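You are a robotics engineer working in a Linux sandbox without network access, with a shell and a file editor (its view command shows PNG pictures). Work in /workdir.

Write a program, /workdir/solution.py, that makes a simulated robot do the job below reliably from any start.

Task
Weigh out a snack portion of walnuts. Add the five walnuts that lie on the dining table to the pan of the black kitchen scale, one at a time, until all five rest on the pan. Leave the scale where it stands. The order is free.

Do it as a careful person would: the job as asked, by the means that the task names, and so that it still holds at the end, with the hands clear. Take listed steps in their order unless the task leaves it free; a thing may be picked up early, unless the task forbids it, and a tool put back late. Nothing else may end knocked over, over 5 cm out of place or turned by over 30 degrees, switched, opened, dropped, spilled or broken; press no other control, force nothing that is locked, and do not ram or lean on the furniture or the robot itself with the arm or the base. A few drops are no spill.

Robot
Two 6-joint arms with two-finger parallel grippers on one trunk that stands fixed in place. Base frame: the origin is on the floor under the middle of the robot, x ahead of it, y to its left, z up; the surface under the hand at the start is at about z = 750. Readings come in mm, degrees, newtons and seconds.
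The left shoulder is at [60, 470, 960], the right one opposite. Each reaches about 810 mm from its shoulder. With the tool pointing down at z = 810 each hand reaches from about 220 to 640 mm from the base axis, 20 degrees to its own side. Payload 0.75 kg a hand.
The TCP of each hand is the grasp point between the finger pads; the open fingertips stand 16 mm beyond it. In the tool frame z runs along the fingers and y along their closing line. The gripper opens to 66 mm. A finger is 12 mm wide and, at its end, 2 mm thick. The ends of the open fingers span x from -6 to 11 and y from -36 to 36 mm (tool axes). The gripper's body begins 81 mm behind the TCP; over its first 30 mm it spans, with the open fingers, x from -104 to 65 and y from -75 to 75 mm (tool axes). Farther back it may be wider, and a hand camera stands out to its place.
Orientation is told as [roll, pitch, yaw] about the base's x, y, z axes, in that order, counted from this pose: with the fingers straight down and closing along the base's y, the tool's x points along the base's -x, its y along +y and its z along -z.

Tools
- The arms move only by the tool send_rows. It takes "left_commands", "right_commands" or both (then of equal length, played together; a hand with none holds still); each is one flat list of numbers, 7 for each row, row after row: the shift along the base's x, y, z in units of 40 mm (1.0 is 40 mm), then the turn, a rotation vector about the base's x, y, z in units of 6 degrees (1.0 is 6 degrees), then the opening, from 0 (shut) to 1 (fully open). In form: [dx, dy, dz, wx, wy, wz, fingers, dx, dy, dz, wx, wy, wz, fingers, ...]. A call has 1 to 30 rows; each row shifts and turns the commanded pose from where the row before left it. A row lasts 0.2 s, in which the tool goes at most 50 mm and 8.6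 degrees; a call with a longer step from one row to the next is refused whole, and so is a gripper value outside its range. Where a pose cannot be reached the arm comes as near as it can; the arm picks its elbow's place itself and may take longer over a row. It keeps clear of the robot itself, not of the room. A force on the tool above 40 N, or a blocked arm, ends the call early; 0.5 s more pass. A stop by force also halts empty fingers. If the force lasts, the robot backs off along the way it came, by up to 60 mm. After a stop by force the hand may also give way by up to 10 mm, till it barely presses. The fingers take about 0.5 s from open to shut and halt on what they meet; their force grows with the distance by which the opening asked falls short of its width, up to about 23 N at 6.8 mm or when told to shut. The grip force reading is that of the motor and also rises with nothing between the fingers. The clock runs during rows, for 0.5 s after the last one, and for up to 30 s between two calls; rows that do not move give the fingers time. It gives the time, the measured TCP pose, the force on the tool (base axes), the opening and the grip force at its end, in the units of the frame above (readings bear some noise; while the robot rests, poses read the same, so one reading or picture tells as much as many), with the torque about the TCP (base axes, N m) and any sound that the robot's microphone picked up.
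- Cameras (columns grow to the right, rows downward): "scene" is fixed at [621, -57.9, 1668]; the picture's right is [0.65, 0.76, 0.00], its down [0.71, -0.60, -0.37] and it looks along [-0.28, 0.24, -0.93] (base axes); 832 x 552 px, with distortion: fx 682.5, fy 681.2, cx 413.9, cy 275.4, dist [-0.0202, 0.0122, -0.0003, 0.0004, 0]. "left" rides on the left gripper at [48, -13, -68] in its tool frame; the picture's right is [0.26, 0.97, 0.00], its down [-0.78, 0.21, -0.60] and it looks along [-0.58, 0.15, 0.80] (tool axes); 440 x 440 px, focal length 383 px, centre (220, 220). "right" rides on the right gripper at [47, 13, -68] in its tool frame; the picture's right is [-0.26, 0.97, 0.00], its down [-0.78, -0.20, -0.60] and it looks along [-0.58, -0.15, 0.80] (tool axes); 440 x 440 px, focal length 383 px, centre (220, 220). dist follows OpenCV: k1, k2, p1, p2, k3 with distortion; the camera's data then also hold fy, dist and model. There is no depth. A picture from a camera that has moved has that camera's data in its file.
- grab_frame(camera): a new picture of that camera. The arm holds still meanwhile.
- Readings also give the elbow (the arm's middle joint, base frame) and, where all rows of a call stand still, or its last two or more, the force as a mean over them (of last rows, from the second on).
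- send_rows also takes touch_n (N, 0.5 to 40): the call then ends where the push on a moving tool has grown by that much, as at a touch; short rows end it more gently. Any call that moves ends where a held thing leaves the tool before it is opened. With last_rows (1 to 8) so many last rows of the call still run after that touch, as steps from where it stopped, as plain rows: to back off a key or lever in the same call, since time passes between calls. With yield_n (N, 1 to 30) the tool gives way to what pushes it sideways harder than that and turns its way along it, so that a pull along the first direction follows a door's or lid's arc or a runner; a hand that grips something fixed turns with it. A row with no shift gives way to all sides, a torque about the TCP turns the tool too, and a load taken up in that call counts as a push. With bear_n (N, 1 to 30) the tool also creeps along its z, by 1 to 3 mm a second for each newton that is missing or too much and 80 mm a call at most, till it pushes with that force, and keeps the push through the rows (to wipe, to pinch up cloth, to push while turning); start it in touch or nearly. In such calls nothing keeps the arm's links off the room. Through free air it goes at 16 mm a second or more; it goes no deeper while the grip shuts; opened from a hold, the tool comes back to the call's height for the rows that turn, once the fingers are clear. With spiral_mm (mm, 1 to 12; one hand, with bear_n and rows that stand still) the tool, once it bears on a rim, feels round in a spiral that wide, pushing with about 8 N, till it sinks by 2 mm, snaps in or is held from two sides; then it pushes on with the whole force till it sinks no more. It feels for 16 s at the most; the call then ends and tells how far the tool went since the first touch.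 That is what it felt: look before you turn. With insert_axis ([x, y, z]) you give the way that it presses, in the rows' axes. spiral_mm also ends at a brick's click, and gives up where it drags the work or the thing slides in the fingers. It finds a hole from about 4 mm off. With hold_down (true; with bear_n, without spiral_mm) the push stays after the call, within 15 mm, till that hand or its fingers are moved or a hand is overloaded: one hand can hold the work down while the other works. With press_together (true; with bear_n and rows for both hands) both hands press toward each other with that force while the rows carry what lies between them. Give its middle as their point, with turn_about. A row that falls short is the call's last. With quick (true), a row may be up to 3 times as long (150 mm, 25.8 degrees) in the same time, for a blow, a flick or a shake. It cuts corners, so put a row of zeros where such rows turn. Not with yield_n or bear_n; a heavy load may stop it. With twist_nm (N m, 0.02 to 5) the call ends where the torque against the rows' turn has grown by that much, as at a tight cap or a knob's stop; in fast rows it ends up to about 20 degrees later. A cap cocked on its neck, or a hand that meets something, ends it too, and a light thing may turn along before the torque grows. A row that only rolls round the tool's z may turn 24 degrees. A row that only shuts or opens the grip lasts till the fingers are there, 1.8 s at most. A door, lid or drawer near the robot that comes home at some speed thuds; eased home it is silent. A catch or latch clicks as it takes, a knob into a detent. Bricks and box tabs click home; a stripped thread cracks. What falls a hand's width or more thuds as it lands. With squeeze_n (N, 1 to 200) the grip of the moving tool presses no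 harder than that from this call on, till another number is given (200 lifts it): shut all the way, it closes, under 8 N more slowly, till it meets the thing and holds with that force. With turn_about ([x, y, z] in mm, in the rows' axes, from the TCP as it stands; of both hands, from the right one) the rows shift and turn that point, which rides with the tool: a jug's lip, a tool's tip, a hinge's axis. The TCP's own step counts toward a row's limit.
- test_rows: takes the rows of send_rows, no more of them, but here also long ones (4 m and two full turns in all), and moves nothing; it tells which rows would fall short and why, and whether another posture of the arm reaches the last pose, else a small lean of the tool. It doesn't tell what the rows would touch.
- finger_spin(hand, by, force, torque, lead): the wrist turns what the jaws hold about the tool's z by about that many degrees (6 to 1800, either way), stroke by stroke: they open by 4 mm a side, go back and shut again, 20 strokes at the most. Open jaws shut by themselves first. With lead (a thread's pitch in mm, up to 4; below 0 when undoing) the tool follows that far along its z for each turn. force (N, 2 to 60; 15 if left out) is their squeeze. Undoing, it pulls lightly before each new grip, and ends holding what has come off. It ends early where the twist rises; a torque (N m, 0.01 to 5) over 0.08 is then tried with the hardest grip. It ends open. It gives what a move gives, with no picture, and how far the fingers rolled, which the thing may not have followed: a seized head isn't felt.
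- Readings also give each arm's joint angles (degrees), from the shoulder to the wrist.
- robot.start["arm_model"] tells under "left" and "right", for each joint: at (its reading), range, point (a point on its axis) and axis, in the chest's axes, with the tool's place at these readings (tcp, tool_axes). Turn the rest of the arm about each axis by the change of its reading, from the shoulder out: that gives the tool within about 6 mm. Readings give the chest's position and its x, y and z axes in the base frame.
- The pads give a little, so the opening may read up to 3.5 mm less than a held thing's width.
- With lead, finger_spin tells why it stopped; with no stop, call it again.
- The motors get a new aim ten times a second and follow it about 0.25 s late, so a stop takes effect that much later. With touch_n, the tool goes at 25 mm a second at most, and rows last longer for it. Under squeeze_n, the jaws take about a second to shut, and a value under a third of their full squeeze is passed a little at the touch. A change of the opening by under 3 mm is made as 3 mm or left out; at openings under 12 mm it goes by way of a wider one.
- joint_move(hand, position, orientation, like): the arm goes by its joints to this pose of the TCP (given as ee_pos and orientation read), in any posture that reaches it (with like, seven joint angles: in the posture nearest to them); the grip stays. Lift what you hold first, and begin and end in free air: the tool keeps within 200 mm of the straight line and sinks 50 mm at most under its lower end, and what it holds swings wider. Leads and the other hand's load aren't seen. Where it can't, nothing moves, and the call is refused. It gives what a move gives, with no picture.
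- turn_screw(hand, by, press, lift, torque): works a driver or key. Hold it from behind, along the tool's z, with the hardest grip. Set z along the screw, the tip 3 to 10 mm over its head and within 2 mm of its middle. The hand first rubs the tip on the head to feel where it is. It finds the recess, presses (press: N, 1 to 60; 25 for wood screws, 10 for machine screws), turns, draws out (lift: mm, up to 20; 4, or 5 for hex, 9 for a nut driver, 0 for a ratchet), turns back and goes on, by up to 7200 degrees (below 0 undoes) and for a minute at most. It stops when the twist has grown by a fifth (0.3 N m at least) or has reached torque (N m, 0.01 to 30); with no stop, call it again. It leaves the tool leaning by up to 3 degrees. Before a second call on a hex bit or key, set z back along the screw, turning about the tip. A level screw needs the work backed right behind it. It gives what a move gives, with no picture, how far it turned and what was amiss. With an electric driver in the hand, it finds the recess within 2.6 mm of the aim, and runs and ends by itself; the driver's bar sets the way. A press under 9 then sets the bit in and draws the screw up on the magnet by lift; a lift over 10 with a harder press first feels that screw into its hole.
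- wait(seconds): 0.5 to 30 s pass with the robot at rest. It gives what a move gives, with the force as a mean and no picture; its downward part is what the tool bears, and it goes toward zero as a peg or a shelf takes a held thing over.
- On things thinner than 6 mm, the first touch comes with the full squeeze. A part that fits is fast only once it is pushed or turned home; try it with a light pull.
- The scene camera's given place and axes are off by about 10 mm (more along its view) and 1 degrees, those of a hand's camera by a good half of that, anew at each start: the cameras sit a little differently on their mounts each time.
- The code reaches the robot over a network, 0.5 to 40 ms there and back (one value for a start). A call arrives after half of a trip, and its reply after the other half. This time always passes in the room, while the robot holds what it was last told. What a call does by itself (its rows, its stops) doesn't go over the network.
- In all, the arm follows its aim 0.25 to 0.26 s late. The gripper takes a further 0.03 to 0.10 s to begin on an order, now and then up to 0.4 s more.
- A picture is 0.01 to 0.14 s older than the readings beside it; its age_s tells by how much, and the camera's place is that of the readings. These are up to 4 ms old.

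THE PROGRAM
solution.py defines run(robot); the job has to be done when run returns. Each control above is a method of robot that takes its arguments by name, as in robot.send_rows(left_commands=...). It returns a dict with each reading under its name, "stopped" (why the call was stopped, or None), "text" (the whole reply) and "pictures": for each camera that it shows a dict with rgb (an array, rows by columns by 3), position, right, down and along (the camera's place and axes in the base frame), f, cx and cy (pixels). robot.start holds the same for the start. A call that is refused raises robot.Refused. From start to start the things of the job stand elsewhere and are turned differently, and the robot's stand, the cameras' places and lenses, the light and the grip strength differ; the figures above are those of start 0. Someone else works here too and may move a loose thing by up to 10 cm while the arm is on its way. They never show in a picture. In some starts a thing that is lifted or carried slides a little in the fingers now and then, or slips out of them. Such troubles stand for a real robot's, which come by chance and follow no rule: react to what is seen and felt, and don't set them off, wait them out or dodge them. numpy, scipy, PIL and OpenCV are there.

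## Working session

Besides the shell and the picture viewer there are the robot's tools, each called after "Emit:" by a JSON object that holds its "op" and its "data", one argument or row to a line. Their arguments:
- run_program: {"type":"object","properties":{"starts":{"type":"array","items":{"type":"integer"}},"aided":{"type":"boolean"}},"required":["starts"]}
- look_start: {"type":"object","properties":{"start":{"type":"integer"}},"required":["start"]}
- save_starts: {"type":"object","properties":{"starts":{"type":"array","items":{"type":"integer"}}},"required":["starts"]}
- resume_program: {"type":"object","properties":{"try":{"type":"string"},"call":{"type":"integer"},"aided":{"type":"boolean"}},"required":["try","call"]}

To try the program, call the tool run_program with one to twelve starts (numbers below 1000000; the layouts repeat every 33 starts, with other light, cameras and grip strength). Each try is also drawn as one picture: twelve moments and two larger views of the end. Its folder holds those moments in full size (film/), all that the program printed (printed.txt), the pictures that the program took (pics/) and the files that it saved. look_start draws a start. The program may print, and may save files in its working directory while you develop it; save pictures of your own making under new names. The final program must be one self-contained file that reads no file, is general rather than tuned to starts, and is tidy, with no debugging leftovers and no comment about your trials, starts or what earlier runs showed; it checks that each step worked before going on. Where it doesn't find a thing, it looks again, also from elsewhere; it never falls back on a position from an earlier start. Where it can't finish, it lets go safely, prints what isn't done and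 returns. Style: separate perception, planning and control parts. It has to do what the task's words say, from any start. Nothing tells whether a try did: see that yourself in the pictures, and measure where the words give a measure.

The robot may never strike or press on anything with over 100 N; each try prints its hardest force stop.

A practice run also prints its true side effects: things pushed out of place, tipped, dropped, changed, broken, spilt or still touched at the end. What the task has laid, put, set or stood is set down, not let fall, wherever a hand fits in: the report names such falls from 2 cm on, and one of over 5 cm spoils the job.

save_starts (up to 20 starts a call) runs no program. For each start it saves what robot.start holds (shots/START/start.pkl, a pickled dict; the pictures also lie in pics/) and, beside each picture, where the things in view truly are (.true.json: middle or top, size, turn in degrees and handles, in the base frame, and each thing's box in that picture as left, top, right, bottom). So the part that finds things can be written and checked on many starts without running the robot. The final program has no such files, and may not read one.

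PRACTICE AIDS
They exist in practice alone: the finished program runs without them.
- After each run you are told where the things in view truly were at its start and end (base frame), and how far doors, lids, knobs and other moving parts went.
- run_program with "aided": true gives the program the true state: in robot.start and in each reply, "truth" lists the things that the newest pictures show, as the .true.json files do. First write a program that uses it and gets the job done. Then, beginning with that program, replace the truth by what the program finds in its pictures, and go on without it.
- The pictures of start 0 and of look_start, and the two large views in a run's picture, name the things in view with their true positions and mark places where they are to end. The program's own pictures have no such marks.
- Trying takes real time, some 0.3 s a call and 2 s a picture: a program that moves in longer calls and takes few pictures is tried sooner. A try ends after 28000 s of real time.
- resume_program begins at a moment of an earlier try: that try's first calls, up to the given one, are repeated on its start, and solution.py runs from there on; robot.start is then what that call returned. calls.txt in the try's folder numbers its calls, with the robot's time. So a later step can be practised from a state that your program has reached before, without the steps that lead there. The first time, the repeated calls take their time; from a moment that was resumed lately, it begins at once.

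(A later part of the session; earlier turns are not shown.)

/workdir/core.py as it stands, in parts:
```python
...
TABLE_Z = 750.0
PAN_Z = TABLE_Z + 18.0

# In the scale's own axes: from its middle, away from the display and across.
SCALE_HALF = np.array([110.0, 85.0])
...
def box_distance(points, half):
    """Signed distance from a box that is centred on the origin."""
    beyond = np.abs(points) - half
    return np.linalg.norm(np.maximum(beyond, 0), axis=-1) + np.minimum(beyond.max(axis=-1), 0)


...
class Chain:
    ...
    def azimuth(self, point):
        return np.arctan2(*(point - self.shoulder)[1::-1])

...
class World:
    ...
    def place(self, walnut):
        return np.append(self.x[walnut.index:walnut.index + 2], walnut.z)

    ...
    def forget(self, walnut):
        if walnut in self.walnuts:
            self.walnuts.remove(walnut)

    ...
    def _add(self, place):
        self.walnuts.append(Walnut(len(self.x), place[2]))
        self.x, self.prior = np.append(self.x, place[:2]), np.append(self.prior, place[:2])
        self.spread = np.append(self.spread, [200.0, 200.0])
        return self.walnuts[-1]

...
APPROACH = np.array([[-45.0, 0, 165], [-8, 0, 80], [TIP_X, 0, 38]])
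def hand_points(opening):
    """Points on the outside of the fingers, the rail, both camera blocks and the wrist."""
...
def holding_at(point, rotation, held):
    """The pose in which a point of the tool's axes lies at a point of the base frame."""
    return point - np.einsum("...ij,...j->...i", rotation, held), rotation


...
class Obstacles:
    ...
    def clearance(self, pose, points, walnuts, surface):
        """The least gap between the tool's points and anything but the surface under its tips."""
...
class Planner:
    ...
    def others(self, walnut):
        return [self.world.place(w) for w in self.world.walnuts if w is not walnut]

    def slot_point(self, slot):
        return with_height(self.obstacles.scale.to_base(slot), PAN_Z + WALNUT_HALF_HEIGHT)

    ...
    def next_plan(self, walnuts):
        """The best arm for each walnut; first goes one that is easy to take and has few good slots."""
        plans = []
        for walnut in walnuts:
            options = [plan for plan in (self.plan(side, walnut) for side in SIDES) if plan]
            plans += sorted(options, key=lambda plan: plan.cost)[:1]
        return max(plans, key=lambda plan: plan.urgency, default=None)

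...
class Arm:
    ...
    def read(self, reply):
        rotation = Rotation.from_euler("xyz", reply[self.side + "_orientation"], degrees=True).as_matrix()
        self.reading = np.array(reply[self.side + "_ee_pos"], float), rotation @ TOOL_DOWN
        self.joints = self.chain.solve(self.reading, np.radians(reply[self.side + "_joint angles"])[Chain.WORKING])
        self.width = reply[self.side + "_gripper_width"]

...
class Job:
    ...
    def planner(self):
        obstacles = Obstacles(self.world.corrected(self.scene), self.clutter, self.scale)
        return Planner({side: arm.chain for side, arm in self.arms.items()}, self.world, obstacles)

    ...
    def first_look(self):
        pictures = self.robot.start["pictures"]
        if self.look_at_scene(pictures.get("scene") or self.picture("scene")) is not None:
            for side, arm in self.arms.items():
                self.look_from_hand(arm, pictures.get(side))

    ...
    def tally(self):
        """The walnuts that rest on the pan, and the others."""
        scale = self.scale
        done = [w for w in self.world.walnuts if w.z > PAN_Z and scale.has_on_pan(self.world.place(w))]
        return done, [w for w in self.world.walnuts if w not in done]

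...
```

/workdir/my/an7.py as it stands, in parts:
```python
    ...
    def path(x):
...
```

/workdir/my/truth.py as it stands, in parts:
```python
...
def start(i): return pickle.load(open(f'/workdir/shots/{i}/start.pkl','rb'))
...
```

```bash
cd /workdir; sed -n 420,960p core.py
```

```text
            joints = joints + step / max(1.0, np.abs(step).max() / 0.2)
        return joints

    def posture(self, tcp, rotation):
        """The places of wrist and elbow for one pose or for arrays of poses."""
        wrist = tcp - self.hand * rotation[..., 2]
        span = np.linalg.norm(wrist - self.shoulder, axis=-1, keepdims=True)
        way = (wrist - self.shoulder) / span
        along = (span ** 2 + self.upper_arm ** 2 - self.forearm ** 2) / (2 * span)
        aside = np.sqrt(np.maximum(self.upper_arm ** 2 - along ** 2, 0))
        return wrist, self.shoulder + along * way + aside * unit(UP - way[..., 2:] * way)

    def within_reach(self, pose, spare=5.0):
        """The pose, drawn in toward the shoulder if it lies too far out."""
        out = self.posture(*pose)[0] - self.shoulder
        allowed = np.sqrt(max((self.upper_arm + self.forearm - spare) ** 2 - out[2] ** 2, 0))
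        excess = max(np.hypot(*out[:2]) - allowed, 0)
        return pose[0] - excess * with_height(unit(out[:2]), 0), pose[1]

    def azimuth(self, point):
        return np.arctan2(*(point - self.shoulder)[1::-1])

    def between(self, start, end, shares):
        """Poses on the way that swings round the shoulder from one pose to another."""
        ends = [(np.hypot(*(p - self.shoulder)[:2]), self.azimuth(p), p[2]) for p in (start[0], end[0])]
        radius, azimuth, z = (np.array(ends[0]) + np.outer(shares, np.subtract(ends[1], ends[0]))).T
        positions = np.column_stack([self.shoulder[0] + radius * np.cos(azimuth),
                                     self.shoulder[1] + radius * np.sin(azimuth), z])
        swing = ends[1][1] - ends[0][1]
        own_turn = turn_between(start[1], turned(-swing * UP) @ end[1])
        return positions, turned(np.outer(shares, swing * UP)) @ turned(np.outer(shares, own_turn)) @ start[1]

    def error_modes(self, joints):
        """How each source of error shifts and turns the tool away from its reading.

        The sources: the joints' zeros, the arm's foot, the camera's tilt, and bending under weight.
        """
        (_, rotation), jacobian = self.forward(joints)
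        tilt = np.vstack([np.zeros((3, 2)), rotation[:, :2]])
        return np.hstack([jacobian, np.eye(6)[:, :3], tilt, jacobian[:, 1:3] * jacobian[2, 1:3] / 500])


# ---------------------------------------------------------------- estimation

@dataclass
class Shot:
    """A view, with the read pose of the body that bears the camera and that body's error modes."""
    camera: str
    view: View
    pose: tuple
    modes: np.ndarray


@dataclass(eq=False)
class Walnut:
    """A walnut for as long as it lies in one place."""
    index: int
    z: float


class World:
    """Fits the errors of cameras and arms and the walnuts' places to all sightings so far."""

    MODES, MOUNT, EDGE, BLOCK = slice(0, 13), slice(13, 16), 16, 17
    CAMERAS = ("scene",) + SIDES

    def __init__(self):
        degree, fixed = np.radians(1), 1e-6
        scene = [10, 10, 15] + [degree] * 3 + [fixed] * 10 + [0.7]
        hand = [0.6 * degree] * 3 + [2.5 * degree] * 3 + [6, 6, 3] + [0.6 * degree] * 2 + [0.2 * degree] * 2
        hand += [6, 6, 6, 0.7]
        self.spread = np.array(scene + hand + hand)
        self.prior = np.zeros(len(self.spread))
        self.x = self.prior.copy()
        self.covariance = np.diag(self.spread ** 2)
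        self.records = []
        self.walnuts = []

    def _block(self, camera):
        start = self.CAMERAS.index(camera) * self.BLOCK
        return np.arange(start, start + self.BLOCK)

    def set_mount(self, camera, offset):
        index = self._block(camera)[self.MOUNT]
        self.prior[index], self.spread[index] = offset, 0.3
        self._fit()

    def place(self, walnut):
        return np.append(self.x[walnut.index:walnut.index + 2], walnut.z)

    def shifted(self, camera, pose, modes, sign=1):
        """A read pose turned into the true one or, with sign -1, the other way."""
        twist = sign * modes @ self.x[self._block(camera)[self.MODES]]
        return pose[0] + twist[:3], turned(twist[3:]) @ pose[1]

    def corrected(self, shot):
        """The shot's view from where its camera truly was."""
        position, rotation = self.shifted(shot.camera, shot.pose, shot.modes)
        lever = (shot.view.position - shot.pose[0]) @ shot.pose[1] + self.x[self._block(shot.camera)[self.MOUNT]]
        return shot.view.placed(position + rotation @ lever, rotation @ shot.pose[1].T @ shot.view.axes)

    def observe(self, shot, sightings, scale):
        """Works a shot's sightings in and returns the walnut for each that lies on a surface."""
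        view = self.corrected(shot)
        sightings = [s for s in sightings if self._resting_place(view, s, scale) is not None][:WALNUTS + 1]
        matches = self._match(shot, sightings)
        self.records += [self._record(shot, s, w) for s, w in zip(sightings, matches) if w]
        self._fit()
        view, seen = self.corrected(shot), {}
        for sighting, walnut in zip(sightings, matches):
            place = self._resting_place(view, sighting, scale)
            if walnut is None and place is not None and sighting.support > 0.7:
                walnut = self._add(place)
                self.records.append(self._record(shot, sighting, walnut))
            if walnut:
                seen[walnut] = sighting
        self._fit()
        return seen

    def forget(self, walnut):
        if walnut in self.walnuts:
            self.walnuts.remove(walnut)

    @staticmethod
    def _resting_place(view, sighting, scale):
        """Where the sighting would lie on scale or table, if its size fits that distance."""
        place = view.on_level(sighting.pixel, PAN_Z + WALNUT_HALF_HEIGHT)
        if not scale.covers(place):
            place = view.on_level(sighting.pixel, TABLE_Z + WALNUT_HALF_HEIGHT)
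        ratio = np.linalg.norm(sighting.local) / np.linalg.norm(place - view.position)
        return place if 0.78 < ratio < 1.2 else None

    def _add(self, place):
        self.walnuts.append(Walnut(len(self.x), place[2]))
        self.x, self.prior = np.append(self.x, place[:2]), np.append(self.prior, place[:2])
        self.spread = np.append(self.spread, [200.0, 200.0])
        return self.walnuts[-1]

    def _record(self, shot, sighting, walnut):
        position, rotation = shot.pose
        distance = np.linalg.norm(sighting.local)
        noise = (0.4 + 0.0015 * distance) / sighting.support ** 2
        return (self._block(shot.camera), shot.modes, position, rotation, (shot.view.position - position) @ rotation,
                rotation.T @ shot.view.axes, walnut.index, walnut.z, sighting.local, sighting.radius, noise)

    def _linearise(self, records):
        """The records' misses (across, down, in size) in units of their noise, and the derivatives."""
        block, modes, position, rotation, lever, axes, index, z, local, radius, noise = map(np.array, zip(*records))
        distance = np.linalg.norm(local, axis=1)

        def misses(x):
            own = x[block]
            twist = np.einsum("nij,nj->ni", modes, own[:, self.MODES])
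            place = np.column_stack([x[index], x[index + 1], z])
            in_body = np.einsum("ni,nij->nj", place - position - twist[:, :3], turned(twist[:, 3:]) @ rotation)
            seen = np.einsum("ni,nij->nj", in_body - lever - own[:, self.MOUNT], axes)
            aside = (unit(seen) - unit(local))[:, :2] * (distance / noise)[:, None]
            size = radius * (distance / np.linalg.norm(seen, axis=1) - 1) + own[:, self.EDGE]
            return np.column_stack([aside, size / (0.4 + 0.02 * radius)]).ravel()

        here = misses(self.x)
        steps = 1e-3 * self.spread
        return here, np.column_stack([misses(self.x + step) - here for step in np.diag(steps)]) / steps

    def _fit(self):
        if not self.records:
            return
        for _ in range(4):
            miss, slope = self._linearise(self.records)
            weight = np.repeat(1 / (1 + np.sum(miss.reshape(-1, 3) ** 2, axis=1) / 25), 3)
            slope = slope * self.spread
            inverse = np.linalg.inv(slope.T @ (weight[:, None] * slope) + np.eye(len(self.x)))
            self.x = self.x - self.spread * (inverse @ (slope.T @ (weight * miss) + (self.x - self.prior) / self.spread))
        self.covariance = inverse * np.outer(self.spread, self.spread)

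    def _match(self, shot, sightings):
        """For each sighting the known walnut, or None, so that all agree best with one camera error."""
        pairs = list(itertools.product(range(len(sightings)), self.walnuts))
        if not pairs:
            return [None] * len(sightings)
        miss, slope = self._linearise([self._record(shot, sightings[i], walnut) for i, walnut in pairs])
        scatter = slope @ self.covariance @ slope.T + np.eye(len(miss))

        def surprise(chosen):
            rows = [3 * k + axis for k in chosen for axis in (0, 1)]
            return miss[rows] @ np.linalg.solve(scatter[np.ix_(rows, rows)], miss[rows]) if rows else 0.0

        unmatched = 20.0
        options = [[None] + [k for k, pair in enumerate(pairs) if pair[0] == i and surprise([k]) < unmatched]
                   for i in range(len(sightings))]

        def cost(choice):
            chosen = [k for k in choice if k is not None]
            if len({pairs[k][1] for k in chosen}) < len(chosen):
                return np.inf
            return surprise(chosen) + unmatched * (len(choice) - len(chosen))

        return [None if k is None else pairs[k][1] for k in min(itertools.product(*options), key=cost)]


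# ---------------------------------------------------------------- planning

GRASP_OPENING = 46.0
RELEASE_OPENING = 35.0
TIP_GAP = 2.5
WANTED_CLEARANCE = 15.0
TRAVEL_Z = TABLE_Z + 230.0
PARK_Z = TABLE_Z + 330.0

# Where the walnut is in the tool's axes at the stops on the way to it.
APPROACH = np.array([[-45.0, 0, 165], [-8, 0, 80], [TIP_X, 0, 38]])


def hand_points(opening):
    """Points on the outside of the fingers, the rail, both camera blocks and the wrist."""
    points = []
    for z, back, front, thick in [(16, 8, -2, 2), (6, 11, -6, 7), (-8, 14, -11, 13), (-30, 22, -20, 22),
                                  (-55, 30, -30, 28), (-80, 30, -30, 28)]:
        inner, outer = opening / 2, opening / 2 + thick
        points += itertools.product(np.linspace(front, back, 3), (-outer, -inner, inner, outer), [z])
    points += itertools.product((-33, 0, 33), range(-75, 76, 25), (-80, -112))
    points += itertools.product((45, 66), (-28, 0, 28), (-68, -92))
    points += itertools.product((-60, -82, -104), (-22, 0, 22), [-98])
    points += itertools.product((-35, 35), (-35, 35), (-150, -200))
    return np.array(points, float)


def attitude(yaw, lean):
    """The fingers point down, lean forward along the yaw and close along a level line."""
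    return turned(np.multiply.outer(yaw, UP)) @ turned(np.multiply.outer(lean, [0, -1.0, 0])) @ TOOL_DOWN


def grip_point(lean):
    """Where in the tool's axes a lying walnut is gripped, so that the tips just clear the surface."""
    depth = (WALNUT_HALF_HEIGHT - TIP_GAP - TIP_HALF_WIDTH * np.abs(np.sin(lean))) / np.cos(lean)
    return np.stack(np.broadcast_arrays(TIP_X, 0.0, TIP_Z - depth), axis=-1)


def holding_at(point, rotation, held):
    """The pose in which a point of the tool's axes lies at a point of the base frame."""
    return point - np.einsum("...ij,...j->...i", rotation, held), rotation


def raised(pose, height):
    return pose[0] + height * UP, pose[1]


class Obstacles:
    """The space that things may take up: every upright column that is clutter all the way up."""

    CELL, TALLEST, UNSEEN_HEIGHT = 6.0, 120.0, 80.0

    def __init__(self, view, clutter, scale):
        self.scale = scale
        self.corner = with_height(scale.middle - 450, TABLE_Z)
        cells = self.corner[:2] + grid(*[np.arange(0, 900, self.CELL)] * 2)
        standing, layers = np.ones(cells.shape[:2], bool), []
        for height in np.arange(0, self.TALLEST + 60, self.CELL):
            px = view.project(with_height(cells, TABLE_Z + height))
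            unseen = ~view.shows(px, -25) & (height <= self.UNSEEN_HEIGHT)
            standing = standing & ((sample(clutter, px) > 0) | unseen) & (height <= self.TALLEST)
            layers.append(standing)
        solid = np.stack(layers, axis=-1)
        self.field = self.CELL * (ndimage.distance_transform_edt(~solid) - ndimage.distance_transform_edt(solid))

    def clearance(self, pose, points, walnuts, surface):
        """The least gap between the tool's points and anything but the surface under its tips."""
        spots = pose[0][..., None, :] + points @ np.swapaxes(pose[1], -1, -2)
        cells = np.moveaxis((spots - self.corner) / self.CELL, -1, 0)
        gap = ndimage.map_coordinates(self.field, cells, order=1, mode="nearest")
        gap = np.minimum(gap, np.where(points[:, 2] < -20, spots[..., 2] - surface, np.inf))
        if surface < PAN_Z:
            gap = np.minimum(gap, self.scale.distance(spots))
        button = with_height(self.scale.to_base(TARE_BUTTON), PAN_Z - 8)
        for ball in [button, *walnuts]:
            gap = np.minimum(gap, np.linalg.norm(spots - ball, axis=-1) - WALNUT_RADIUS)
        return gap.min(axis=-1)


@dataclass
class Plan:
    side: str
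    walnut: Walnut
    pick: np.ndarray  # the tool's rotation at the walnut
    grip: np.ndarray
    slot: np.ndarray  # in the scale's axes
    drop: np.ndarray  # the tool's rotation at the slot
    cost: float
    urgency: float


class Planner:
    YAWS, LEANS = np.radians(grid(np.arange(-105.0, 106, 15), np.arange(-20.0, 56, 5)).reshape(-1, 2).T)
    SLOTS = PAN_MIDDLE + grid(*[[-38.0, 0.0, 38.0]] * 2).reshape(-1, 2)
    SLOT_COSTS = np.array([0, 8, 0, 8, 0, 8, 0, 8, 0])

    def __init__(self, chains, world, obstacles):
        self.chains, self.world, self.obstacles = chains, world, obstacles

    def others(self, walnut):
        return [self.world.place(w) for w in self.world.walnuts if w is not walnut]

    def slot_point(self, slot):
        return with_height(self.obstacles.scale.to_base(slot), PAN_Z + WALNUT_HALF_HEIGHT)

    @staticmethod
    def posture_cost(chain, pose):
        """Grows as the arm gets stretched or folded or its wrist straight; infinite out of reach."""
        wrist, elbow = chain.posture(*pose)
        spare = chain.upper_arm + chain.forearm - np.linalg.norm(wrist - chain.shoulder, axis=-1)
        room = np.minimum(*(np.linalg.norm((p - chain.shoulder)[..., :2], axis=-1) for p in (wrist, pose[0])))
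        bend = np.degrees(np.arccos(np.clip(np.sum(unit(wrist - elbow) * pose[1][..., 2], axis=-1), -1, 1)))
        cost = (np.maximum(40 - spare, 0) / 10) ** 2 + (np.maximum(210 - room, 0) / 8) ** 2
        cost = cost + (np.maximum(30 - bend, 0) / 3) ** 2
        return np.where((spare > 8) & (room > 140) & (bend > 12) & (bend < 118), cost, np.inf)

    def attitude_cost(self):
        return (self.LEANS / np.radians(12)) ** 2 + (self.YAWS / np.radians(40)) ** 2

    @staticmethod
    def crowding_cost(clearance):
        return 0.3 * np.maximum(WANTED_CLEARANCE - clearance, 0) ** 2

    def pick_options(self, side, walnut):
        """For every attitude: the rotation, and the costs of posture and of crowding."""
        chain, place = self.chains[side], self.world.place(walnut)
        rotations = attitude(chain.azimuth(place) + self.YAWS, self.LEANS)
        stops = [(held, FULL_OPENING) for held in APPROACH[:-1]]
        stops += [(held, GRASP_OPENING) for held in (APPROACH[-1], [TIP_X, 0, 22], grip_point(self.LEANS))]
        posture, clearance = [], []
        for held, opening in stops:
            pose = holding_at(place, rotations, np.asarray(held))
            posture.append(self.posture_cost(chain, pose))
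            clearance.append(self.obstacles.clearance(pose, hand_points(opening), self.others(walnut),
                                                      place[2] - WALNUT_HALF_HEIGHT))
        return rotations, np.max(posture, axis=0) + self.attitude_cost(), self.crowding_cost(np.min(clearance, axis=0))

    def drop_options(self, side, walnut):
        """For every slot and attitude: the rotation and its cost."""
        chain, others = self.chains[side], self.others(walnut)
        rotations, costs = [], []
        for slot, slot_cost in zip(self.SLOTS, self.SLOT_COSTS):
            point = self.slot_point(slot)
            rotations.append(attitude(chain.azimuth(point) + self.YAWS, self.LEANS))
            pose = holding_at(point, rotations[-1], grip_point(self.LEANS))
            gap = min((np.linalg.norm(point - other) for other in others), default=np.inf) - 2 * WALNUT_RADIUS
            clearance = np.minimum(gap, self.obstacles.clearance(pose, hand_points(RELEASE_OPENING), others, PAN_Z))
            costs.append(self.posture_cost(chain, raised(pose, 20)) + self.attitude_cost() + slot_cost
                         + self.crowding_cost(clearance) + (0 if gap > 4 else np.inf))
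        return np.array(rotations), np.array(costs)

    def plan(self, side, walnut):
        """The cheapest way for one arm to move a walnut, with little change of lean; None if out of reach."""
        picks, posture, crowding = self.pick_options(side, walnut)
        if not np.isfinite(posture).any():
            return None
        drops, drop_costs = self.drop_options(side, walnut)
        tilt = (np.subtract.outer(self.LEANS, self.LEANS) / np.radians(10)) ** 2
        twist = (np.subtract.outer(self.YAWS, self.YAWS) / np.radians(90)) ** 2
        total = (posture + crowding)[None, :, None] + drop_costs[:, None, :] + tilt + twist
        slot, pick, drop = np.unravel_index(total.argmin(), total.shape)
        cost = total[slot, pick, drop]
        if not np.isfinite(cost):
            return None
        return Plan(side, walnut, picks[pick], grip_point(self.LEANS[pick]), self.SLOTS[slot], drops[slot, drop],
                    cost, drop_costs[slot, drop] - crowding[pick])

    def next_plan(self, walnuts):
        """The best arm for each walnut; first goes one that is easy to take and has few good slots."""
        plans = []
        for walnut in walnuts:
            options = [plan for plan in (self.plan(side, walnut) for side in SIDES) if plan]
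            plans += sorted(options, key=lambda plan: plan.cost)[:1]
        return max(plans, key=lambda plan: plan.urgency, default=None)

    def carry_poses(self, side, start, end, walnut):
        """The poses over start and end of the lowest clear way between them."""
        chain = self.chains[side]
        points = np.vstack([hand_points(2 * WALNUT_RADIUS), [TIP_X, 0, TIP_Z + 4]])
        options = []
        for height in (18.0, 36.0, 60.0, 100.0, 150.0):
            poses = [chain.within_reach(raised(p, end[0][2] + height - p[0][2])) for p in (start, end)]
            way = chain.between(*poses, np.linspace(0, 1, 40))
            clearance = self.obstacles.clearance(way, points, self.others(walnut), TABLE_Z).min()
            options.append((self.crowding_cost(clearance) + 0.3 * height, poses))
        return min(options, key=lambda option: option[0])[1]


def parking_poses(chain, view, middle):
    """Folded poses on the arm's own side, those first that hide least of the table round a point."""
    outward = np.sign(chain.shoulder[1])
    options = []
    for azimuth in outward * np.radians([-45, -20, 0, 20, 45, 65]):
        pose = (with_height(chain.shoulder[:2] + 240 * np.array([np.cos(azimuth), np.sin(azimuth)]), PARK_Z),
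                attitude(azimuth, 0.0))
        points = np.vstack([pose[0] + hand_points(FULL_OPENING) @ pose[1].T, *chain.posture(*pose)])
        hidden = view.position + (points - view.position) * (
            (TABLE_Z - view.position[2]) / np.minimum(points[:, 2:] - view.position[2], -1))
        nearest = np.linalg.norm(hidden[:, :2] - middle, axis=1).min()
        options.append((min(nearest, 480) - 20 * abs(azimuth), pose))
    return [pose for _, pose in sorted(options, key=lambda option: -option[0])]


def lookout_poses(chain):
    """High poses from which the hand's camera sweeps the table in front of the arm."""
    outward = np.sign(chain.shoulder[1])
    return [(with_height(chain.shoulder[:2] + radius * np.array([np.cos(azimuth), np.sin(azimuth)]), PARK_Z - 40),
             attitude(azimuth, np.radians(lean)))
            for radius, lean, azimuths in ((260, -15, (15, -20, -55)), (450, -5, (-55, -30, -5)))
            for azimuth in outward * np.radians(azimuths)]


# ---------------------------------------------------------------- control

class Setback(Exception):
    """A step did not work; the job goes on from a new look at the table."""


class Arm:
    """Moves one arm in true coordinates, making up for its joints' friction and sag."""

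    PLAY = np.radians([0.14, 0.92, 0.40, 0.12, 0.20, 0.18])
    SAG = np.radians([0.0, 1.3, 0.7, 0.0, 0.0, 0.0]) / 500
    SQUEEZE = 15.0

    def __init__(self, robot, side, world):
        self.robot, self.side, self.world = robot, side, world
        self.chain = Chain(robot.start["arm_model"][side], np.array(robot.start["chest position"]))
        self.gauge = FingerGauge()
        self.lead = np.zeros(6)
        self.opening = FULL_OPENING
        self.read(robot.start)

    def read(self, reply):
        rotation = Rotation.from_euler("xyz", reply[self.side + "_orientation"], degrees=True).as_matrix()
        self.reading = np.array(reply[self.side + "_ee_pos"], float), rotation @ TOOL_DOWN
        self.joints = self.chain.solve(self.reading, np.radians(reply[self.side + "_joint angles"])[Chain.WORKING])
        self.width = reply[self.side + "_gripper_width"]

    @property
    def pose(self):
        return self.world.shifted(self.side, self.reading, self.chain.error_modes(self.joints))

    def shot(self, picture):
        """Wraps a picture of this hand's camera, and gauges the camera on the fingers if they are open."""
        view = View(picture)
        if self.width > FULL_OPENING - 1:
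            position, rotation = self.reading
            self.gauge.add(view.placed((view.position - position) @ rotation, rotation.T @ view.axes))
            if self.gauge.offset is not None:
                self.world.set_mount(self.side, self.gauge.offset)
        return Shot(self.side, view, self.reading, self.chain.error_modes(self.joints))

    def move(self, pose, step=25.0, tolerance=None):
        """Goes to a true pose, at `step` mm a row; with a tolerance, corrects what is left over."""
        joints = self.joints
        for waypoint in zip(*self.chain.between(self.reading, pose, np.linspace(0.125, 1, 8))):
            joints = self.chain.solve(self.chain.within_reach(waypoint), joints)
        goal = self.chain.within_reach(self.world.shifted(self.side, pose, self.chain.error_modes(joints), -1), 3.0)
        for _ in range(4):
            self._follow(goal, step)
            miss = np.linalg.norm(goal[0] - self.reading[0])
            if tolerance is None or miss < tolerance:
                break
        if miss > (30.0 if tolerance is None else tolerance + 4.0):
            raise Setback(f"the {self.side} hand stayed {miss:.0f} mm off its aim")

    def set_opening(self, opening, rows=3):
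        """Opens or shuts the fingers evenly over some rows."""
        openings = np.linspace(self.width, opening, rows + 1)[1:]
        self.opening = opening
        self._send([[0.0] * 6 + [value] for value in [*openings, opening]])

    def _command(self, joints, lead):
        lever = self.chain.forward(joints)[1][2]
        return self.chain.forward(joints + lead + self.SAG * lever)[0]

    def _follow(self, goal, step):
        """One smooth move in which the command leads each joint by the play of its friction."""
        distance = np.linalg.norm(goal[0] - self.reading[0])
        angle = np.degrees(np.linalg.norm(turn_between(self.reading[1], goal[1])))
        count = int(np.ceil(1.5 * max(distance / step, angle / 5.0, 2)))
        shares = np.linspace(0, 1, count + 1)[1:]
        start = joints = self.joints
        command, rows = self._command(joints, self.lead), []
        for waypoint in zip(*self.chain.between(self.reading, goal, shares ** 2 * (3 - 2 * shares))):
            before, joints = joints, self.chain.solve(self.chain.within_reach(waypoint, 1.0), joints)
            self.lead = np.clip(self.lead + 10 * (joints - before), -self.PLAY, self.PLAY)
            last, command = command, self._command(joints, self.lead)
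            shift, turn = command[0] - last[0], np.degrees(turn_between(last[1], command[1]))
            parts = int(max(np.linalg.norm(shift) / 48, np.linalg.norm(turn) / 8)) + 1
            rows += [[*(shift / 40 / parts), *(turn / 6 / parts), self.opening]] * parts
        self._send(rows + [[0.0] * 6 + [self.opening]] * 2)
        stuck = np.abs(self.joints - start) < np.radians(0.15)
        self.lead = np.where(stuck, np.clip(joints + self.lead - self.joints, -self.PLAY, self.PLAY), self.lead)

    def _send(self, rows):
        rows = np.array(rows)
        rows[:, 6] = np.clip(rows[:, 6] / FULL_OPENING, 0, 1)
        for first in range(0, len(rows), 30):
            reply = self.robot.send_rows(**{self.side + "_commands": rows[first:first + 30].ravel().tolist()})
            self.read(reply)
            if reply.get("stopped"):
                raise Setback(f"the {self.side} arm was stopped: {reply['stopped']}")


# ---------------------------------------------------------------- task

class Job:
    ROUNDS = 20

    def __init__(self, robot):
        self.robot = robot
        self.world = World()
        self.arms = {side: Arm(robot, side, self.world) for side in SIDES}
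        self.scene = None
        self.scale_pixels = None
        self.clutter = None

    # Looking

    def picture(self, camera):
        return self.robot.grab_frame(camera=camera)["pictures"][camera]

    @property
    def scale(self):
        """The scale where the scene camera last saw it, under the present estimate of that camera."""
        middle, ahead = self.world.corrected(self.scene).on_level(self.scale_pixels, PAN_Z)[:, :2]
        return Scale(middle, np.arctan2(*(ahead - middle)[::-1]))

    def planner(self):
        obstacles = Obstacles(self.world.corrected(self.scene), self.clutter, self.scale)
        return Planner({side: arm.chain for side, arm in self.arms.items()}, self.world, obstacles)

    def look_at_scene(self, picture):
        """The walnuts that a picture of the scene camera shows; None if it does not show the scale."""
        view = View(picture)
        self.scene = Shot("scene", view, (view.position, np.eye(3)), np.eye(6, 13))
        view = self.world.corrected(self.scene)
        scale = find_scale(view)
        if scale is None:
```

```bash
cd /workdir; sed -n 960,1111p core.py; echo ------; cat solution.py; echo -----; cat my/t2.py; cat my/truth.py; cat my/mont.py
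```

```text
        if scale is None:
            return None
        self.scale_pixels = view.project(with_height(scale.to_base(np.array([[0.0, 0], [100, 0]])), PAN_Z))
        height = view.position[2] - TABLE_Z
        seen = self.world.observe(self.scene, find_walnuts(view, height - 50, 1.3 * height), scale)
        self.clutter = find_clutter(self.world.corrected(self.scene), self.scale, seen.values())
        return set(seen)

    def look_from_hand(self, arm, picture=None):
        shot = arm.shot(picture or self.picture(arm.side))
        return set(self.world.observe(shot, find_walnuts(self.world.corrected(shot), 80, 560), self.scale))

    def first_look(self):
        pictures = self.robot.start["pictures"]
        if self.look_at_scene(pictures.get("scene") or self.picture("scene")) is not None:
            for side, arm in self.arms.items():
                self.look_from_hand(arm, pictures.get(side))

    def park(self, choice=0):
        view = self.world.corrected(self.scene)
        middle = view.on_level(view.centre, TABLE_Z)[:2] if self.scale_pixels is None else self.scale.middle
        for arm in self.arms.values():
            self.travel(arm, parking_poses(arm.chain, view, middle)[choice])

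    def survey(self):
        """Finds the scale and the walnuts anew; what one view misses is sought from other places."""
        seen, found_scale = set(), False
        for choice in (0, 2):
            self.park(choice)
            shown = self.look_at_scene(self.picture("scene"))
            if shown is not None:
                seen, found_scale = seen | shown, True
            if len(seen) >= WALNUTS:
                break
        if not found_scale:
            raise Setback("the scale was not found")
        for arm in self.arms.values():
            for pose in lookout_poses(arm.chain):
                if len(seen) < WALNUTS:
                    self.travel(arm, pose)
                    seen |= self.look_from_hand(arm)
            self.park()
        self.world.walnuts = [walnut for walnut in self.world.walnuts if walnut in seen]

    def tally(self):
        """The walnuts that rest on the pan, and the others."""
        scale = self.scale
        done = [w for w in self.world.walnuts if w.z > PAN_Z and scale.has_on_pan(self.world.place(w))]
        return done, [w for w in self.world.walnuts if w not in done]

    # Moving

    def travel(self, arm, pose):
        """Takes the empty hand to a pose by a way above everything on the table."""
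        if np.linalg.norm(pose[0] - arm.pose[0]) < 20 and np.linalg.norm(turn_between(pose[1], arm.pose[1])) < 0.1:
            return
        if arm.pose[0][2] < TRAVEL_Z - 20:
            arm.move(raised(arm.pose, TRAVEL_Z - arm.pose[0][2]), 35.0)
        arm.opening = FULL_OPENING
        if pose[0][2] < TRAVEL_Z - 20:
            arm.move(raised(pose, TRAVEL_Z - pose[0][2]), 35.0)
        arm.move(pose, 35.0)

    def follow(self, arm, walnut, reach):
        """Looks for the walnut again and returns it, or one that has turned up within `reach` of its place."""
        known = set(self.world.walnuts)
        seen = self.look_from_hand(arm)
        if walnut in seen:
            return walnut
        place = self.world.place(walnut)
        self.world.forget(walnut)
        near = sorted(seen - known, key=lambda w: np.linalg.norm(self.world.place(w) - place))
        if not near or np.linalg.norm(self.world.place(near[0]) - place) > reach:
            raise Setback("the walnut is no longer where it was seen")
        return near[0]

    def approach(self, plan):
        """Brings the open fingers round the walnut, looking at each stop, and returns the final plan."""
        arm = self.arms[plan.side]
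        self.travel(arm, holding_at(self.world.place(plan.walnut), plan.pick, APPROACH[0]))
        walnut = self.follow(arm, plan.walnut, 20.0)
        first, plan = plan, self.planner().plan(plan.side, walnut)
        if plan is None:
            raise Setback("the walnut is out of this arm's reach")
        if np.linalg.norm(turn_between(first.pick, plan.pick)) > np.radians(20):
            self.travel(arm, holding_at(self.world.place(walnut), plan.pick, APPROACH[0]))
            walnut = self.follow(arm, walnut, 10.0)
        arm.move(holding_at(self.world.place(walnut), plan.pick, APPROACH[1]), 20.0, 6.0)
        walnut = self.follow(arm, walnut, 10.0)
        if arm.gauge.offset is None:
            raise Setback(f"the {arm.side} camera does not show the fingertips clearly")
        arm.opening = GRASP_OPENING
        for held, tolerance in ((APPROACH[2], 2.5), (plan.grip + [0, 0, 5], 2.0)):
            arm.move(holding_at(self.world.place(walnut), plan.pick, held), 10.0, tolerance)
            walnut = self.follow(arm, walnut, 8.0)
        arm.move(holding_at(self.world.place(walnut), plan.pick, plan.grip), 5.0, 1.5)
        plan.walnut = walnut
        return plan

    @staticmethod
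    def check_hold(arm):
        if not WALNUT_HALF_HEIGHT * 2 - 5 < arm.width < WALNUT_RADIUS * 2 + 3:
            raise Setback(f"no walnut is between the fingers, which are {arm.width:.0f} mm apart")

    def transfer(self, plan):
        """Picks one walnut up, carries it low over the table and sets it down on the pan."""
        arm = self.arms[plan.side]
        plan = self.approach(plan)
        planner = self.planner()
        position, rotation = arm.pose
        held = (self.world.place(plan.walnut) - position) @ rotation * [1, 0, 1]
        self.world.forget(plan.walnut)
        arm.set_opening(2 * WALNUT_RADIUS + 3, 2)
        arm.set_opening(0.0, 5)
        self.check_hold(arm)

        rest = holding_at(planner.slot_point(plan.slot), plan.drop, held)
        for pose in planner.carry_poses(plan.side, arm.pose, rest, plan.walnut):
            arm.move(pose, 15.0, 4.0)
            self.check_hold(arm)
        self.look_from_hand(arm)
        arm.move(raised(rest, 6.0), 8.0, 2.0)
        self.check_hold(arm)
        arm.move(rest, 4.0, 1.5)
        arm.set_opening(RELEASE_OPENING, 4)
        arm.move(raised(arm.pose, 30.0), 8.0)
        arm.opening = FULL_OPENING
        arm.move(holding_at(planner.slot_point(plan.slot), plan.drop, APPROACH[1]), 15.0)
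        self.look_from_hand(arm)

    def run(self):
        self.first_look()
        for _ in range(self.ROUNDS):
            try:
                self.survey()
                done, loose = self.tally()
                if len(done) >= WALNUTS or not loose:
                    break
                plan = self.planner().next_plan(loose)
                if plan is None:
                    break
                self.transfer(plan)
            except Setback as setback:
                print(f"Trying again: {setback}.")
                for arm in self.arms.values():
                    if arm.opening < RELEASE_OPENING:
                        arm.set_opening(RELEASE_OPENING)
        print(f"{len(self.tally()[0])} of {WALNUTS} walnuts rest on the pan.")


def run(robot):
    Job(robot).run()
------
import numpy as np, pickle
from scipy.spatial.transform import Rotation as Rot
LOG=[]
DOWN=np.diag([-1.,1,-1])
def R_of(o): return Rot.from_euler('xyz',o,degrees=True).as_matrix()@DOWN
def pose(yaw,lean): return Rot.from_euler('YZ'.lower(),[-lean,yaw],degrees=True).as_matrix()@DOWN
def run(robot):
    def call(name,**k):
        r=getattr(robot,name)(**k)
        LOG.append((name,k,r,{h:(c[0].copy(),c[1].copy()) for h,c in cmd.items()}))
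        if r.get('stopped'): print(name,r['stopped'])
        return r
    s=robot.start
    cmd={h:[np.array(s[h+'_ee_pos']),R_of(s[h+'_orientation'])] for h in ('left','right')}
    LOG.append(('start',{},robot.start,None))
    def go(h,p,R,g=1):
        d=np.array(p)-cmd[h][0]; w=np.degrees(Rot.from_matrix(R@cmd[h][1].T).as_rotvec())
        n=int(min(28,max(3,np.linalg.norm(d)/25,np.linalg.norm(w)/6)))
        cmd[h]=[np.array(p,float),R]
        r=call('send_rows',**{h+'_commands':(list(d/40/n)+list(w/6/n)+[g])*n+[0,0,0,0,0,0,g]*2})
        print(h,np.round(np.array(r[h+'_ee_pos'])-p,1),r[h+'_orientation'],r[h+'_joint angles'],[l for l in r['text'].split('\n') if not l.startswith(('left_','right_','chest','time'))])
    def pic(c): call('grab_frame',camera=c)
    # gripper shape
    go('right',(420,-170,900),pose(80,50))
    go('left',(420,200,900),pose(0,0)); pic('right')
    go('left',(420,200,900),pose(0,0),0.4); pic('right')
    go('left',(420,200,900),pose(-90,0)); pic('right')
    go('left',(420,200,900),pose(-90,0),0.4); pic('right')
    go('left',(420,200,900),pose(0,0))
    go('left',(420,200,900),pose(90,0)); pic('right')
    go('left',(420,200,900),pose(0,0))
    go('right',(300,-400,1050),pose(0,0))
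    for p,y,l in [((300,200,1000),0,0),((300,200,900),0,0),((350,300,1000),-20,0),((330,50,950),0,0),((330,50,1000),30,0),((400,100,1000),-40,10),((480,200,1000),-60,-10),((400,300,950),-60,0),((350,350,950),-45,20),((500,350,1000),-90,0),((550,350,1000),-120,0),((350,0,950),40,0),((300,300,950),-20,0)]:
        go('left',p,pose(y,l)); pic('left')
    go('left',(300,450,1050),pose(0,0))
    for p,y,l in [((300,-100,1000),0,0),((300,-100,900),20,0),((330,-150,1000),40,0),((330,0,950),0,0),((330,0,1000),30,10),((400,-100,1000),60,10),((480,-150,1000),80,0),((400,-150,950),60,0),((350,-50,950),45,20)]:
        go('right',p,pose(y,l)); pic('right')
    go('right',(300,-450,1050),pose(0,0))
    pic('scene')
    pickle.dump(LOG,open('log.pkl','wb'))
-----
import sys,time; sys.path.insert(0,'my'); sys.path.insert(0,'.')
from truth import *
from core import *
np.set_printoptions(precision=1,suppress=True,linewidth=200)
class R:
    def __init__(s,i): s.start=start(i)
ims=[]
for i in range(40):
    t0=time.time(); j=Job(R(i)); j.first_look(); T=things(i)
    if j.scale_pixels is None: print(i,'no scale'); continue
    W=np.array([t['centre'] for t in T if t['name']=='walnut']); sc=[t for t in T if t['name']=='kitchen scale'][0]
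    err=[(j.world.place(w)-W[np.linalg.norm(W-j.world.place(w),axis=1).argmin()])[:2] for w in j.world.walnuts]
    s=j.scale; t1=time.time()-t0
    print(i,len(err),len(j.world.records),'err',np.mean(err,0),np.abs(err-np.mean(err,0)).max().round(1),'scale rel',s.middle-sc['centre'][:2]-np.mean(err,0),'%.1f'%((np.degrees(s.heading)-sc['yaw']-90+180)%360-180),[round(a.gauge.share,2) for a in j.arms.values()],'%.1fs'%t1)
    im=j.robot.start['pictures']['scene']['rgb'][:,:,::-1].copy(); im[j.clutter>0]=im[j.clutter>0]//2+np.array([120,0,0],'u1'); ims.append(cv2.resize(im,None,fx=.45,fy=.45,interpolation=cv2.INTER_AREA))
cv2.imwrite('my/a.png',np.vstack([np.hstack(ims[k:k+5]) for k in range(0,25,5)]))
import json,pickle,numpy as np
def things(i):
    out=[]
    for c in ['scene','left','right']:
        for t in json.load(open(f'/workdir/shots/{i}/pics/000_{c}.true.json'))['things']:
            key=(t['name'],tuple(t.get('centre',t.get('top'))))
            if key not in [o[0] for o in out]: out.append((key,t))
    return [o[1] for o in out]
def start(i): return pickle.load(open(f'/workdir/shots/{i}/start.pkl','rb'))
if __name__=='__main__':
    names={}
    for i in range(40):
        T=things(i); s=start(i)
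        w=[t for t in T if t['name']=='walnut']
        sc=[t for t in T if t['name']=='kitchen scale'][0]
        print(i,'scale',sc['centre'],sc['yaw'],'W',sorted([tuple(int(v) for v in t['centre']) for t in w],key=lambda p:p[1]),set(tuple(t['size']) for t in w))
        for t in T: names.setdefault(t['name'],[]).append(t)
    for n,l in names.items():
        c=np.array([t.get('centre',t.get('top')) for t in l])
        print(n,len(l),c.min(0),c.max(0),l[0].get('size'))
    for i in range(0,40,3):
        s=start(i); p=s['pictures']['scene']
        print(i,s['left_ee_pos'],s['right_ee_pos'],s['left_orientation'],s['right_orientation'],p['position'],p['f'],p['rgb'].shape,s['chest position'], s['pictures']['left']['f'])
import pickle,cv2,numpy as np,sys
def mont(ids,cam,out,cols=3,sc=0.75):
    ims=[]
    for i in ids:
        s=pickle.load(open(f'shots/{i}/start.pkl','rb'))
        im=s['pictures'][cam]['rgb'][:,:,::-1].copy()
        im=cv2.resize(im,None,fx=sc,fy=sc,interpolation=cv2.INTER_AREA)
        cv2.putText(im,str(i),(5,25),0,0.9,(0,255,255),2)
        ims.append(im)
    while len(ims)%cols: ims.append(ims[0]*0)
    cv2.imwrite(out,np.vstack([np.hstack(ims[k:k+cols]) for k in range(0,len(ims),cols)]))
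if __name__=='__main__':
    mont(range(0,9),'scene','my/m0.png')
    mont(range(9,18),'scene','my/m1.png')
```

View /workdir/start0/pics/000_scene.png

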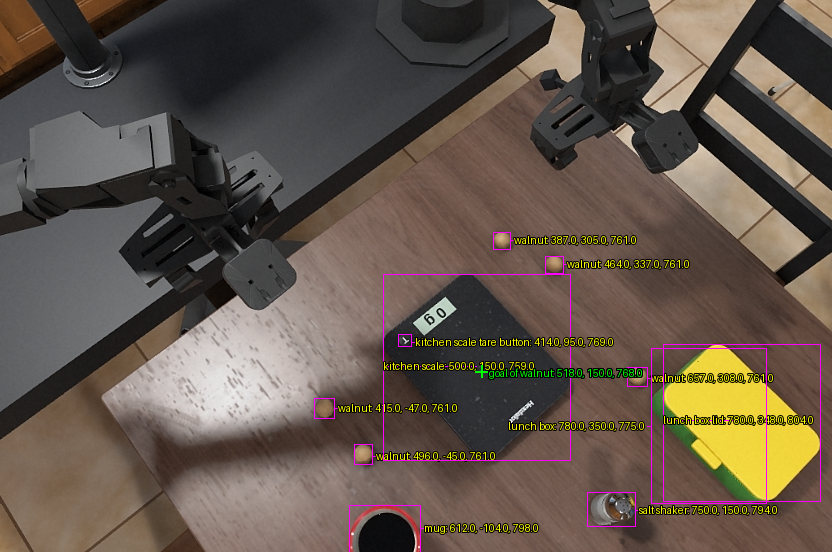

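```bash
cd /workdir; python3 - <<'E'
s=open('core.py').read()
s=s.replace('''PAN_Z = TABLE_Z + 18.0
''','''PAN_Z = TABLE_Z + 18.0
DECK_X, DECK_Z = 180.0, 835.0  # front edge and top of the robot's own deck
''')
s=s.replace('''        gap = np.minimum(gap, np.where(points[:, 2] < -20, spots[..., 2] - surface, np.inf))
''','''        gap = np.minimum(gap, np.where(points[:, 2] < -20, spots[..., 2] - surface, np.inf))
        gap = np.minimum(gap, box_distance(np.maximum(spots[..., ::2], 0), np.array([DECK_X, DECK_Z])))
''')
open('core.py','w').write(s)
E
cat > my/t3.py <<'E'
import sys,time; sys.path.insert(0,'my'); sys.path.insert(0,'.')
from truth import *
from core import *
np.set_printoptions(precision=0,suppress=True,linewidth=200)
class R:
    def __init__(s,i): s.start=start(i)
def yl(ch,p,Rm):
    z=Rm[:,2]; y=Rm[:,1]; yaw=np.arctan2(-y[0],y[1]); lean=np.arctan2(z[0]*np.cos(yaw)+z[1]*np.sin(yaw),-z[2])
    return int(round(np.degrees(yaw-ch.azimuth(p)))),int(round(np.degrees(lean)))
for i in map(int,sys.argv[1:]):
    j=Job(R(i)); j.first_look(); out=[]; t0=time.time()
    for k in range(5):
        done,loose=j.tally(); P=j.planner(); p=P.next_plan(loose)
        if p is None: out.append('NONE'); break
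        ch=j.arms[p.side].chain; pl=j.world.place(p.walnut); sp=P.slot_point(p.slot)
        cl=min(P.obstacles.clearance(holding_at(pl,p.pick,h),hand_points(o),P.others(p.walnut),TABLE_Z) for h,o in [(p.grip,46),(APPROACH[2],46),(APPROACH[1],66)])
        out.append(f'{p.side[0]} {yl(ch,pl,p.pick)}{yl(ch,sp,p.drop)} c{p.cost:.0f} cl{cl:.0f}')
        j.world.forget(p.walnut); j.world._add(sp)
    print(i,' | '.join(out),'%.1fs'%(time.time()-t0))
E
(python3 my/t3.py $(seq 0 16) > my/o1.txt 2>&1 & python3 my/t3.py $(seq 17 32) > my/o2.txt 2>&1; wait); cat my/o1.txt my/o2.txt
```

```text
0 l (0, 30)(0, 20) c10 cl20 | l (0, 15)(0, 10) c3 cl43 | l (15, 20)(0, 10) c5 cl15 | l (0, 0)(0, 0) c0 cl43 | l (0, 5)(0, 10) c2 cl31 3.8s
1 r (-15, 25)(0, 30) c14 cl12 | l (0, 20)(0, 10) c5 cl39 | l (0, 10)(0, 10) c1 cl20 | l (0, 5)(-15, 10) c1 cl30 | l (0, 5)(0, 20) c7 cl47 3.9s
2 r (-45, 15)(0, 20) c6 cl22 | l (0, 25)(0, 15) c8 cl22 | l (0, 10)(0, 15) c3 cl16 | l (0, 10)(0, 15) c3 cl45 | l (0, 10)(0, 25) c10 cl40 4.3s
3 r (0, 5)(0, 20) c6 cl18 | r (-60, 25)(0, 35) c17 cl15 | l (-15, 0)(0, 0) c0 cl16 | l (105, 15)(15, 15) c11 cl16 | l (-30, 10)(0, 15) c5 cl13 4.3s
4 r (15, 10)(0, 20) c5 cl18 | r (-15, 20)(0, 35) c14 cl20 | l (0, 0)(0, 0) c0 cl23 | l (0, 0)(0, 15) c4 cl16 | l (0, 10)(0, 15) c3 cl19 4.3s
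5 r (-15, 10)(0, 20) c5 cl16 | l (0, 20)(0, 10) c5 cl41 | l (0, 0)(0, 0) c0 cl33 | l (0, 0)(0, 0) c0 cl20 | l (0, 5)(0, 10) c1 cl39 4.3s
6 r (0, 10)(0, 20) c4 cl18 | r (-45, 25)(0, 30) c15 cl15 | l (0, 15)(0, 10) c3 cl20 | l (-15, 10)(0, 20) c5 cl16 | l (0, 10)(0, 20) c5 cl41 4.3s
7 r (0, 15)(0, 25) c7 cl16 | l (0, -5)(0, -5) c0 cl19 | l (0, 10)(0, 5) c1 cl42 | l (0, 0)(0, 0) c0 cl17 | l (0, 5)(0, 10) c1 cl47 4.1s
8 r (0, 10)(0, 20) c5 cl45 | r (0, 20)(0, 35) c14 cl16 | l (-15, 0)(0, 0) c1 cl15 | l (-30, 10)(0, 15) c3 cl17 | l (-30, -10)(0, 15) c11 cl14 4.3s
9 r (0, 15)(0, 30) c12 cl18 | r (-45, 45)(15, 45) c41 cl13 | l (0, 0)(0, 0) c0 cl32 | l (0, 5)(0, 5) c1 cl24 | l (15, 15)(-15, 10) c4 cl13 4.1s
10 r (30, 20)(0, 30) c13 cl18 | l (0, 25)(0, 15) c7 cl36 | l (15, 20)(0, 10) c5 cl17 | l (0, 5)(0, 5) c1 cl25 | l (0, 10)(0, 20) c5 cl45 4.0s
11 r (-30, 10)(0, 15) c3 cl19 | l (0, 25)(0, 15) c7 cl31 | l (-45, 5)(0, 5) c2 cl16 | l (0, 0)(0, 5) c0 cl37 | l (0, 10)(0, 20) c4 cl19 4.9s
12 r (0, 10)(0, 20) c5 cl29 | r (0, 15)(0, 35) c15 cl43 | l (0, 5)(0, 5) c0 cl38 | l (0, 10)(0, 15) c3 cl17 | l (0, 10)(0, 15) c5 cl45 4.5s
13 l (0, 20)(0, 15) c6 cl30 | l (0, 10)(0, 25) c11 cl45 | l (0, 20)(0, 30) c10 cl28 | r (15, 10)(0, 10) c2 cl15 | r (-15, 20)(0, 25) c14 cl11 4.5s
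14 r (-15, 20)(0, 30) c10 cl31 | l (0, 5)(0, 5) c0 cl39 | l (0, 5)(0, 5) c0 cl17 | l (-15, 5)(-15, 10) c1 cl16 | l (0, 5)(0, 20) c6 cl18 4.4s
15 r (0, 10)(0, 20) c5 cl45 | r (-45, 40)(0, 35) c28 cl11 | l (15, 30)(0, 20) c10 cl18 | l (-15, 10)(0, 15) c4 cl20 | l (0, 10)(0, 20) c5 cl28 4.1s
16 r (0, 10)(0, 20) c6 cl45 | r (0, 20)(0, 35) c15 cl16 | l (-15, 5)(0, 5) c1 cl31 | l (0, 10)(0, 15) c4 cl45 | l (0, 10)(0, 20) c5 cl19 4.4s
17 l (0, 25)(0, 15) c7 cl21 | l (0, 15)(0, 10) c4 cl14 | l (-30, 5)(0, 5) c1 cl15 | l (0, 0)(0, 0) c0 cl21 | l (105, 20)(15, 15) c13 cl20 3.8s
18 r (0, 20)(0, 30) c10 cl15 | l (0, 20)(0, 10) c5 cl41 | l (0, 5)(0, 5) c0 cl40 | l (0, 5)(-15, 5) c1 cl47 | l (0, 0)(0, 20) c7 cl18 3.9s
19 r (0, 30)(0, 40) c19 cl15 | l (0, 25)(0, 15) c7 cl38 | l (0, 10)(0, 15) c4 cl18 | l (0, 10)(-15, 20) c5 cl45 | l (75, 20)(0, 30) c17 cl13 3.9s
20 r (30, 5)(0, 10) c2 cl19 | r (30, 15)(0, 25) c8 cl16 | l (-15, 10)(0, 10) c2 cl16 | l (60, 15)(0, 25) c10 cl30 | l (15, 10)(0, 35) c20 cl16 4.2s
21 r (0, 5)(0, 10) c2 cl42 | r (15, 15)(0, 25) c8 cl15 | l (0, 25)(0, 15) c7 cl29 | l (0, 15)(0, 25) c7 cl43 | l (-45, 20)(0, 35) c21 cl41 4.2s
22 r (15, -20)(0, -10) c12 cl20 | r (15, 0)(0, 0) c0 cl18 | r (0, 0)(0, 0) c0 cl41 | r (0, 0)(0, 0) c0 cl48 | r (30, 0)(-15, 0) c2 cl14 3.8s
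23 r (0, 10)(0, 20) c7 cl40 | l (0, 30)(0, 20) c12 cl18 | l (-45, 5)(0, 5) c2 cl15 | l (0, 0)(0, 0) c0 cl16 | l (30, 10)(0, 10) c5 cl14 4.3s
24 l (-30, 25)(0, 15) c12 cl13 | l (-30, 5)(0, 5) c1 cl16 | l (-15, 5)(0, 5) c1 cl18 | l (0, 0)(0, 0) c0 cl35 | l (0, 5)(0, 10) c2 cl47 4.1s
25 r (0, 10)(0, 20) c5 cl28 | r (-15, 20)(0, 35) c14 cl18 | l (0, 0)(0, 0) c0 cl48 | l (0, 10)(0, 15) c3 cl40 | l (0, 10)(0, 15) c3 cl43 3.9s
26 r (0, 25)(0, 40) c19 cl38 | l (0, 10)(0, 5) c1 cl30 | l (0, 10)(0, 15) c4 cl41 | l (0, 5)(-15, 20) c6 cl47 | l (-30, 20)(0, 30) c14 cl13 4.2s
27 l (-15, 35)(0, 20) c16 cl14 | l (0, 25)(0, 15) c10 cl35 | l (0, 10)(0, 15) c3 cl31 | l (0, 10)(-15, 20) c5 cl38 | l (0, 15)(0, 30) c11 cl41 4.0s
28 r (0, 10)(0, 20) c6 cl19 | l (0, 5)(0, 5) c1 cl20 | l (0, 0)(0, 0) c0 cl26 | l (0, 0)(0, 0) c0 cl32 | l (0, 0)(0, 10) c2 cl15 4.6s
29 l (0, 20)(0, 10) c5 cl20 | l (15, 5)(0, 10) c1 cl18 | l (0, 5)(0, 10) c1 cl47 | r (-15, 10)(0, 35) c22 cl11 | l (0, 5)(0, 10) c1 cl15 4.6s
30 r (0, 10)(0, 20) c6 cl23 | r (15, 20)(0, 35) c16 cl41 | l (0, 5)(0, 5) c0 cl38 | l (0, 10)(0, 15) c4 cl45 | l (0, 10)(-15, 20) c5 cl15 4.4s
31 l (-30, 35)(0, 20) c21 cl14 | l (0, 15)(0, 10) c3 cl41 | l (0, 5)(0, 15) c5 cl47 | l (-15, 10)(-15, 20) c6 cl45 | l (30, 20)(0, 30) c13 cl21 4.0s
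32 l (-15, 35)(0, 25) c17 cl14 | l (-15, -15)(0, 30) c37 cl15 | l (0, 15)(0, 35) c17 cl13 | r (0, 20)(0, 35) c15 cl41 | r (-45, 30)(0, 20) c62 cl18 3.9s
```

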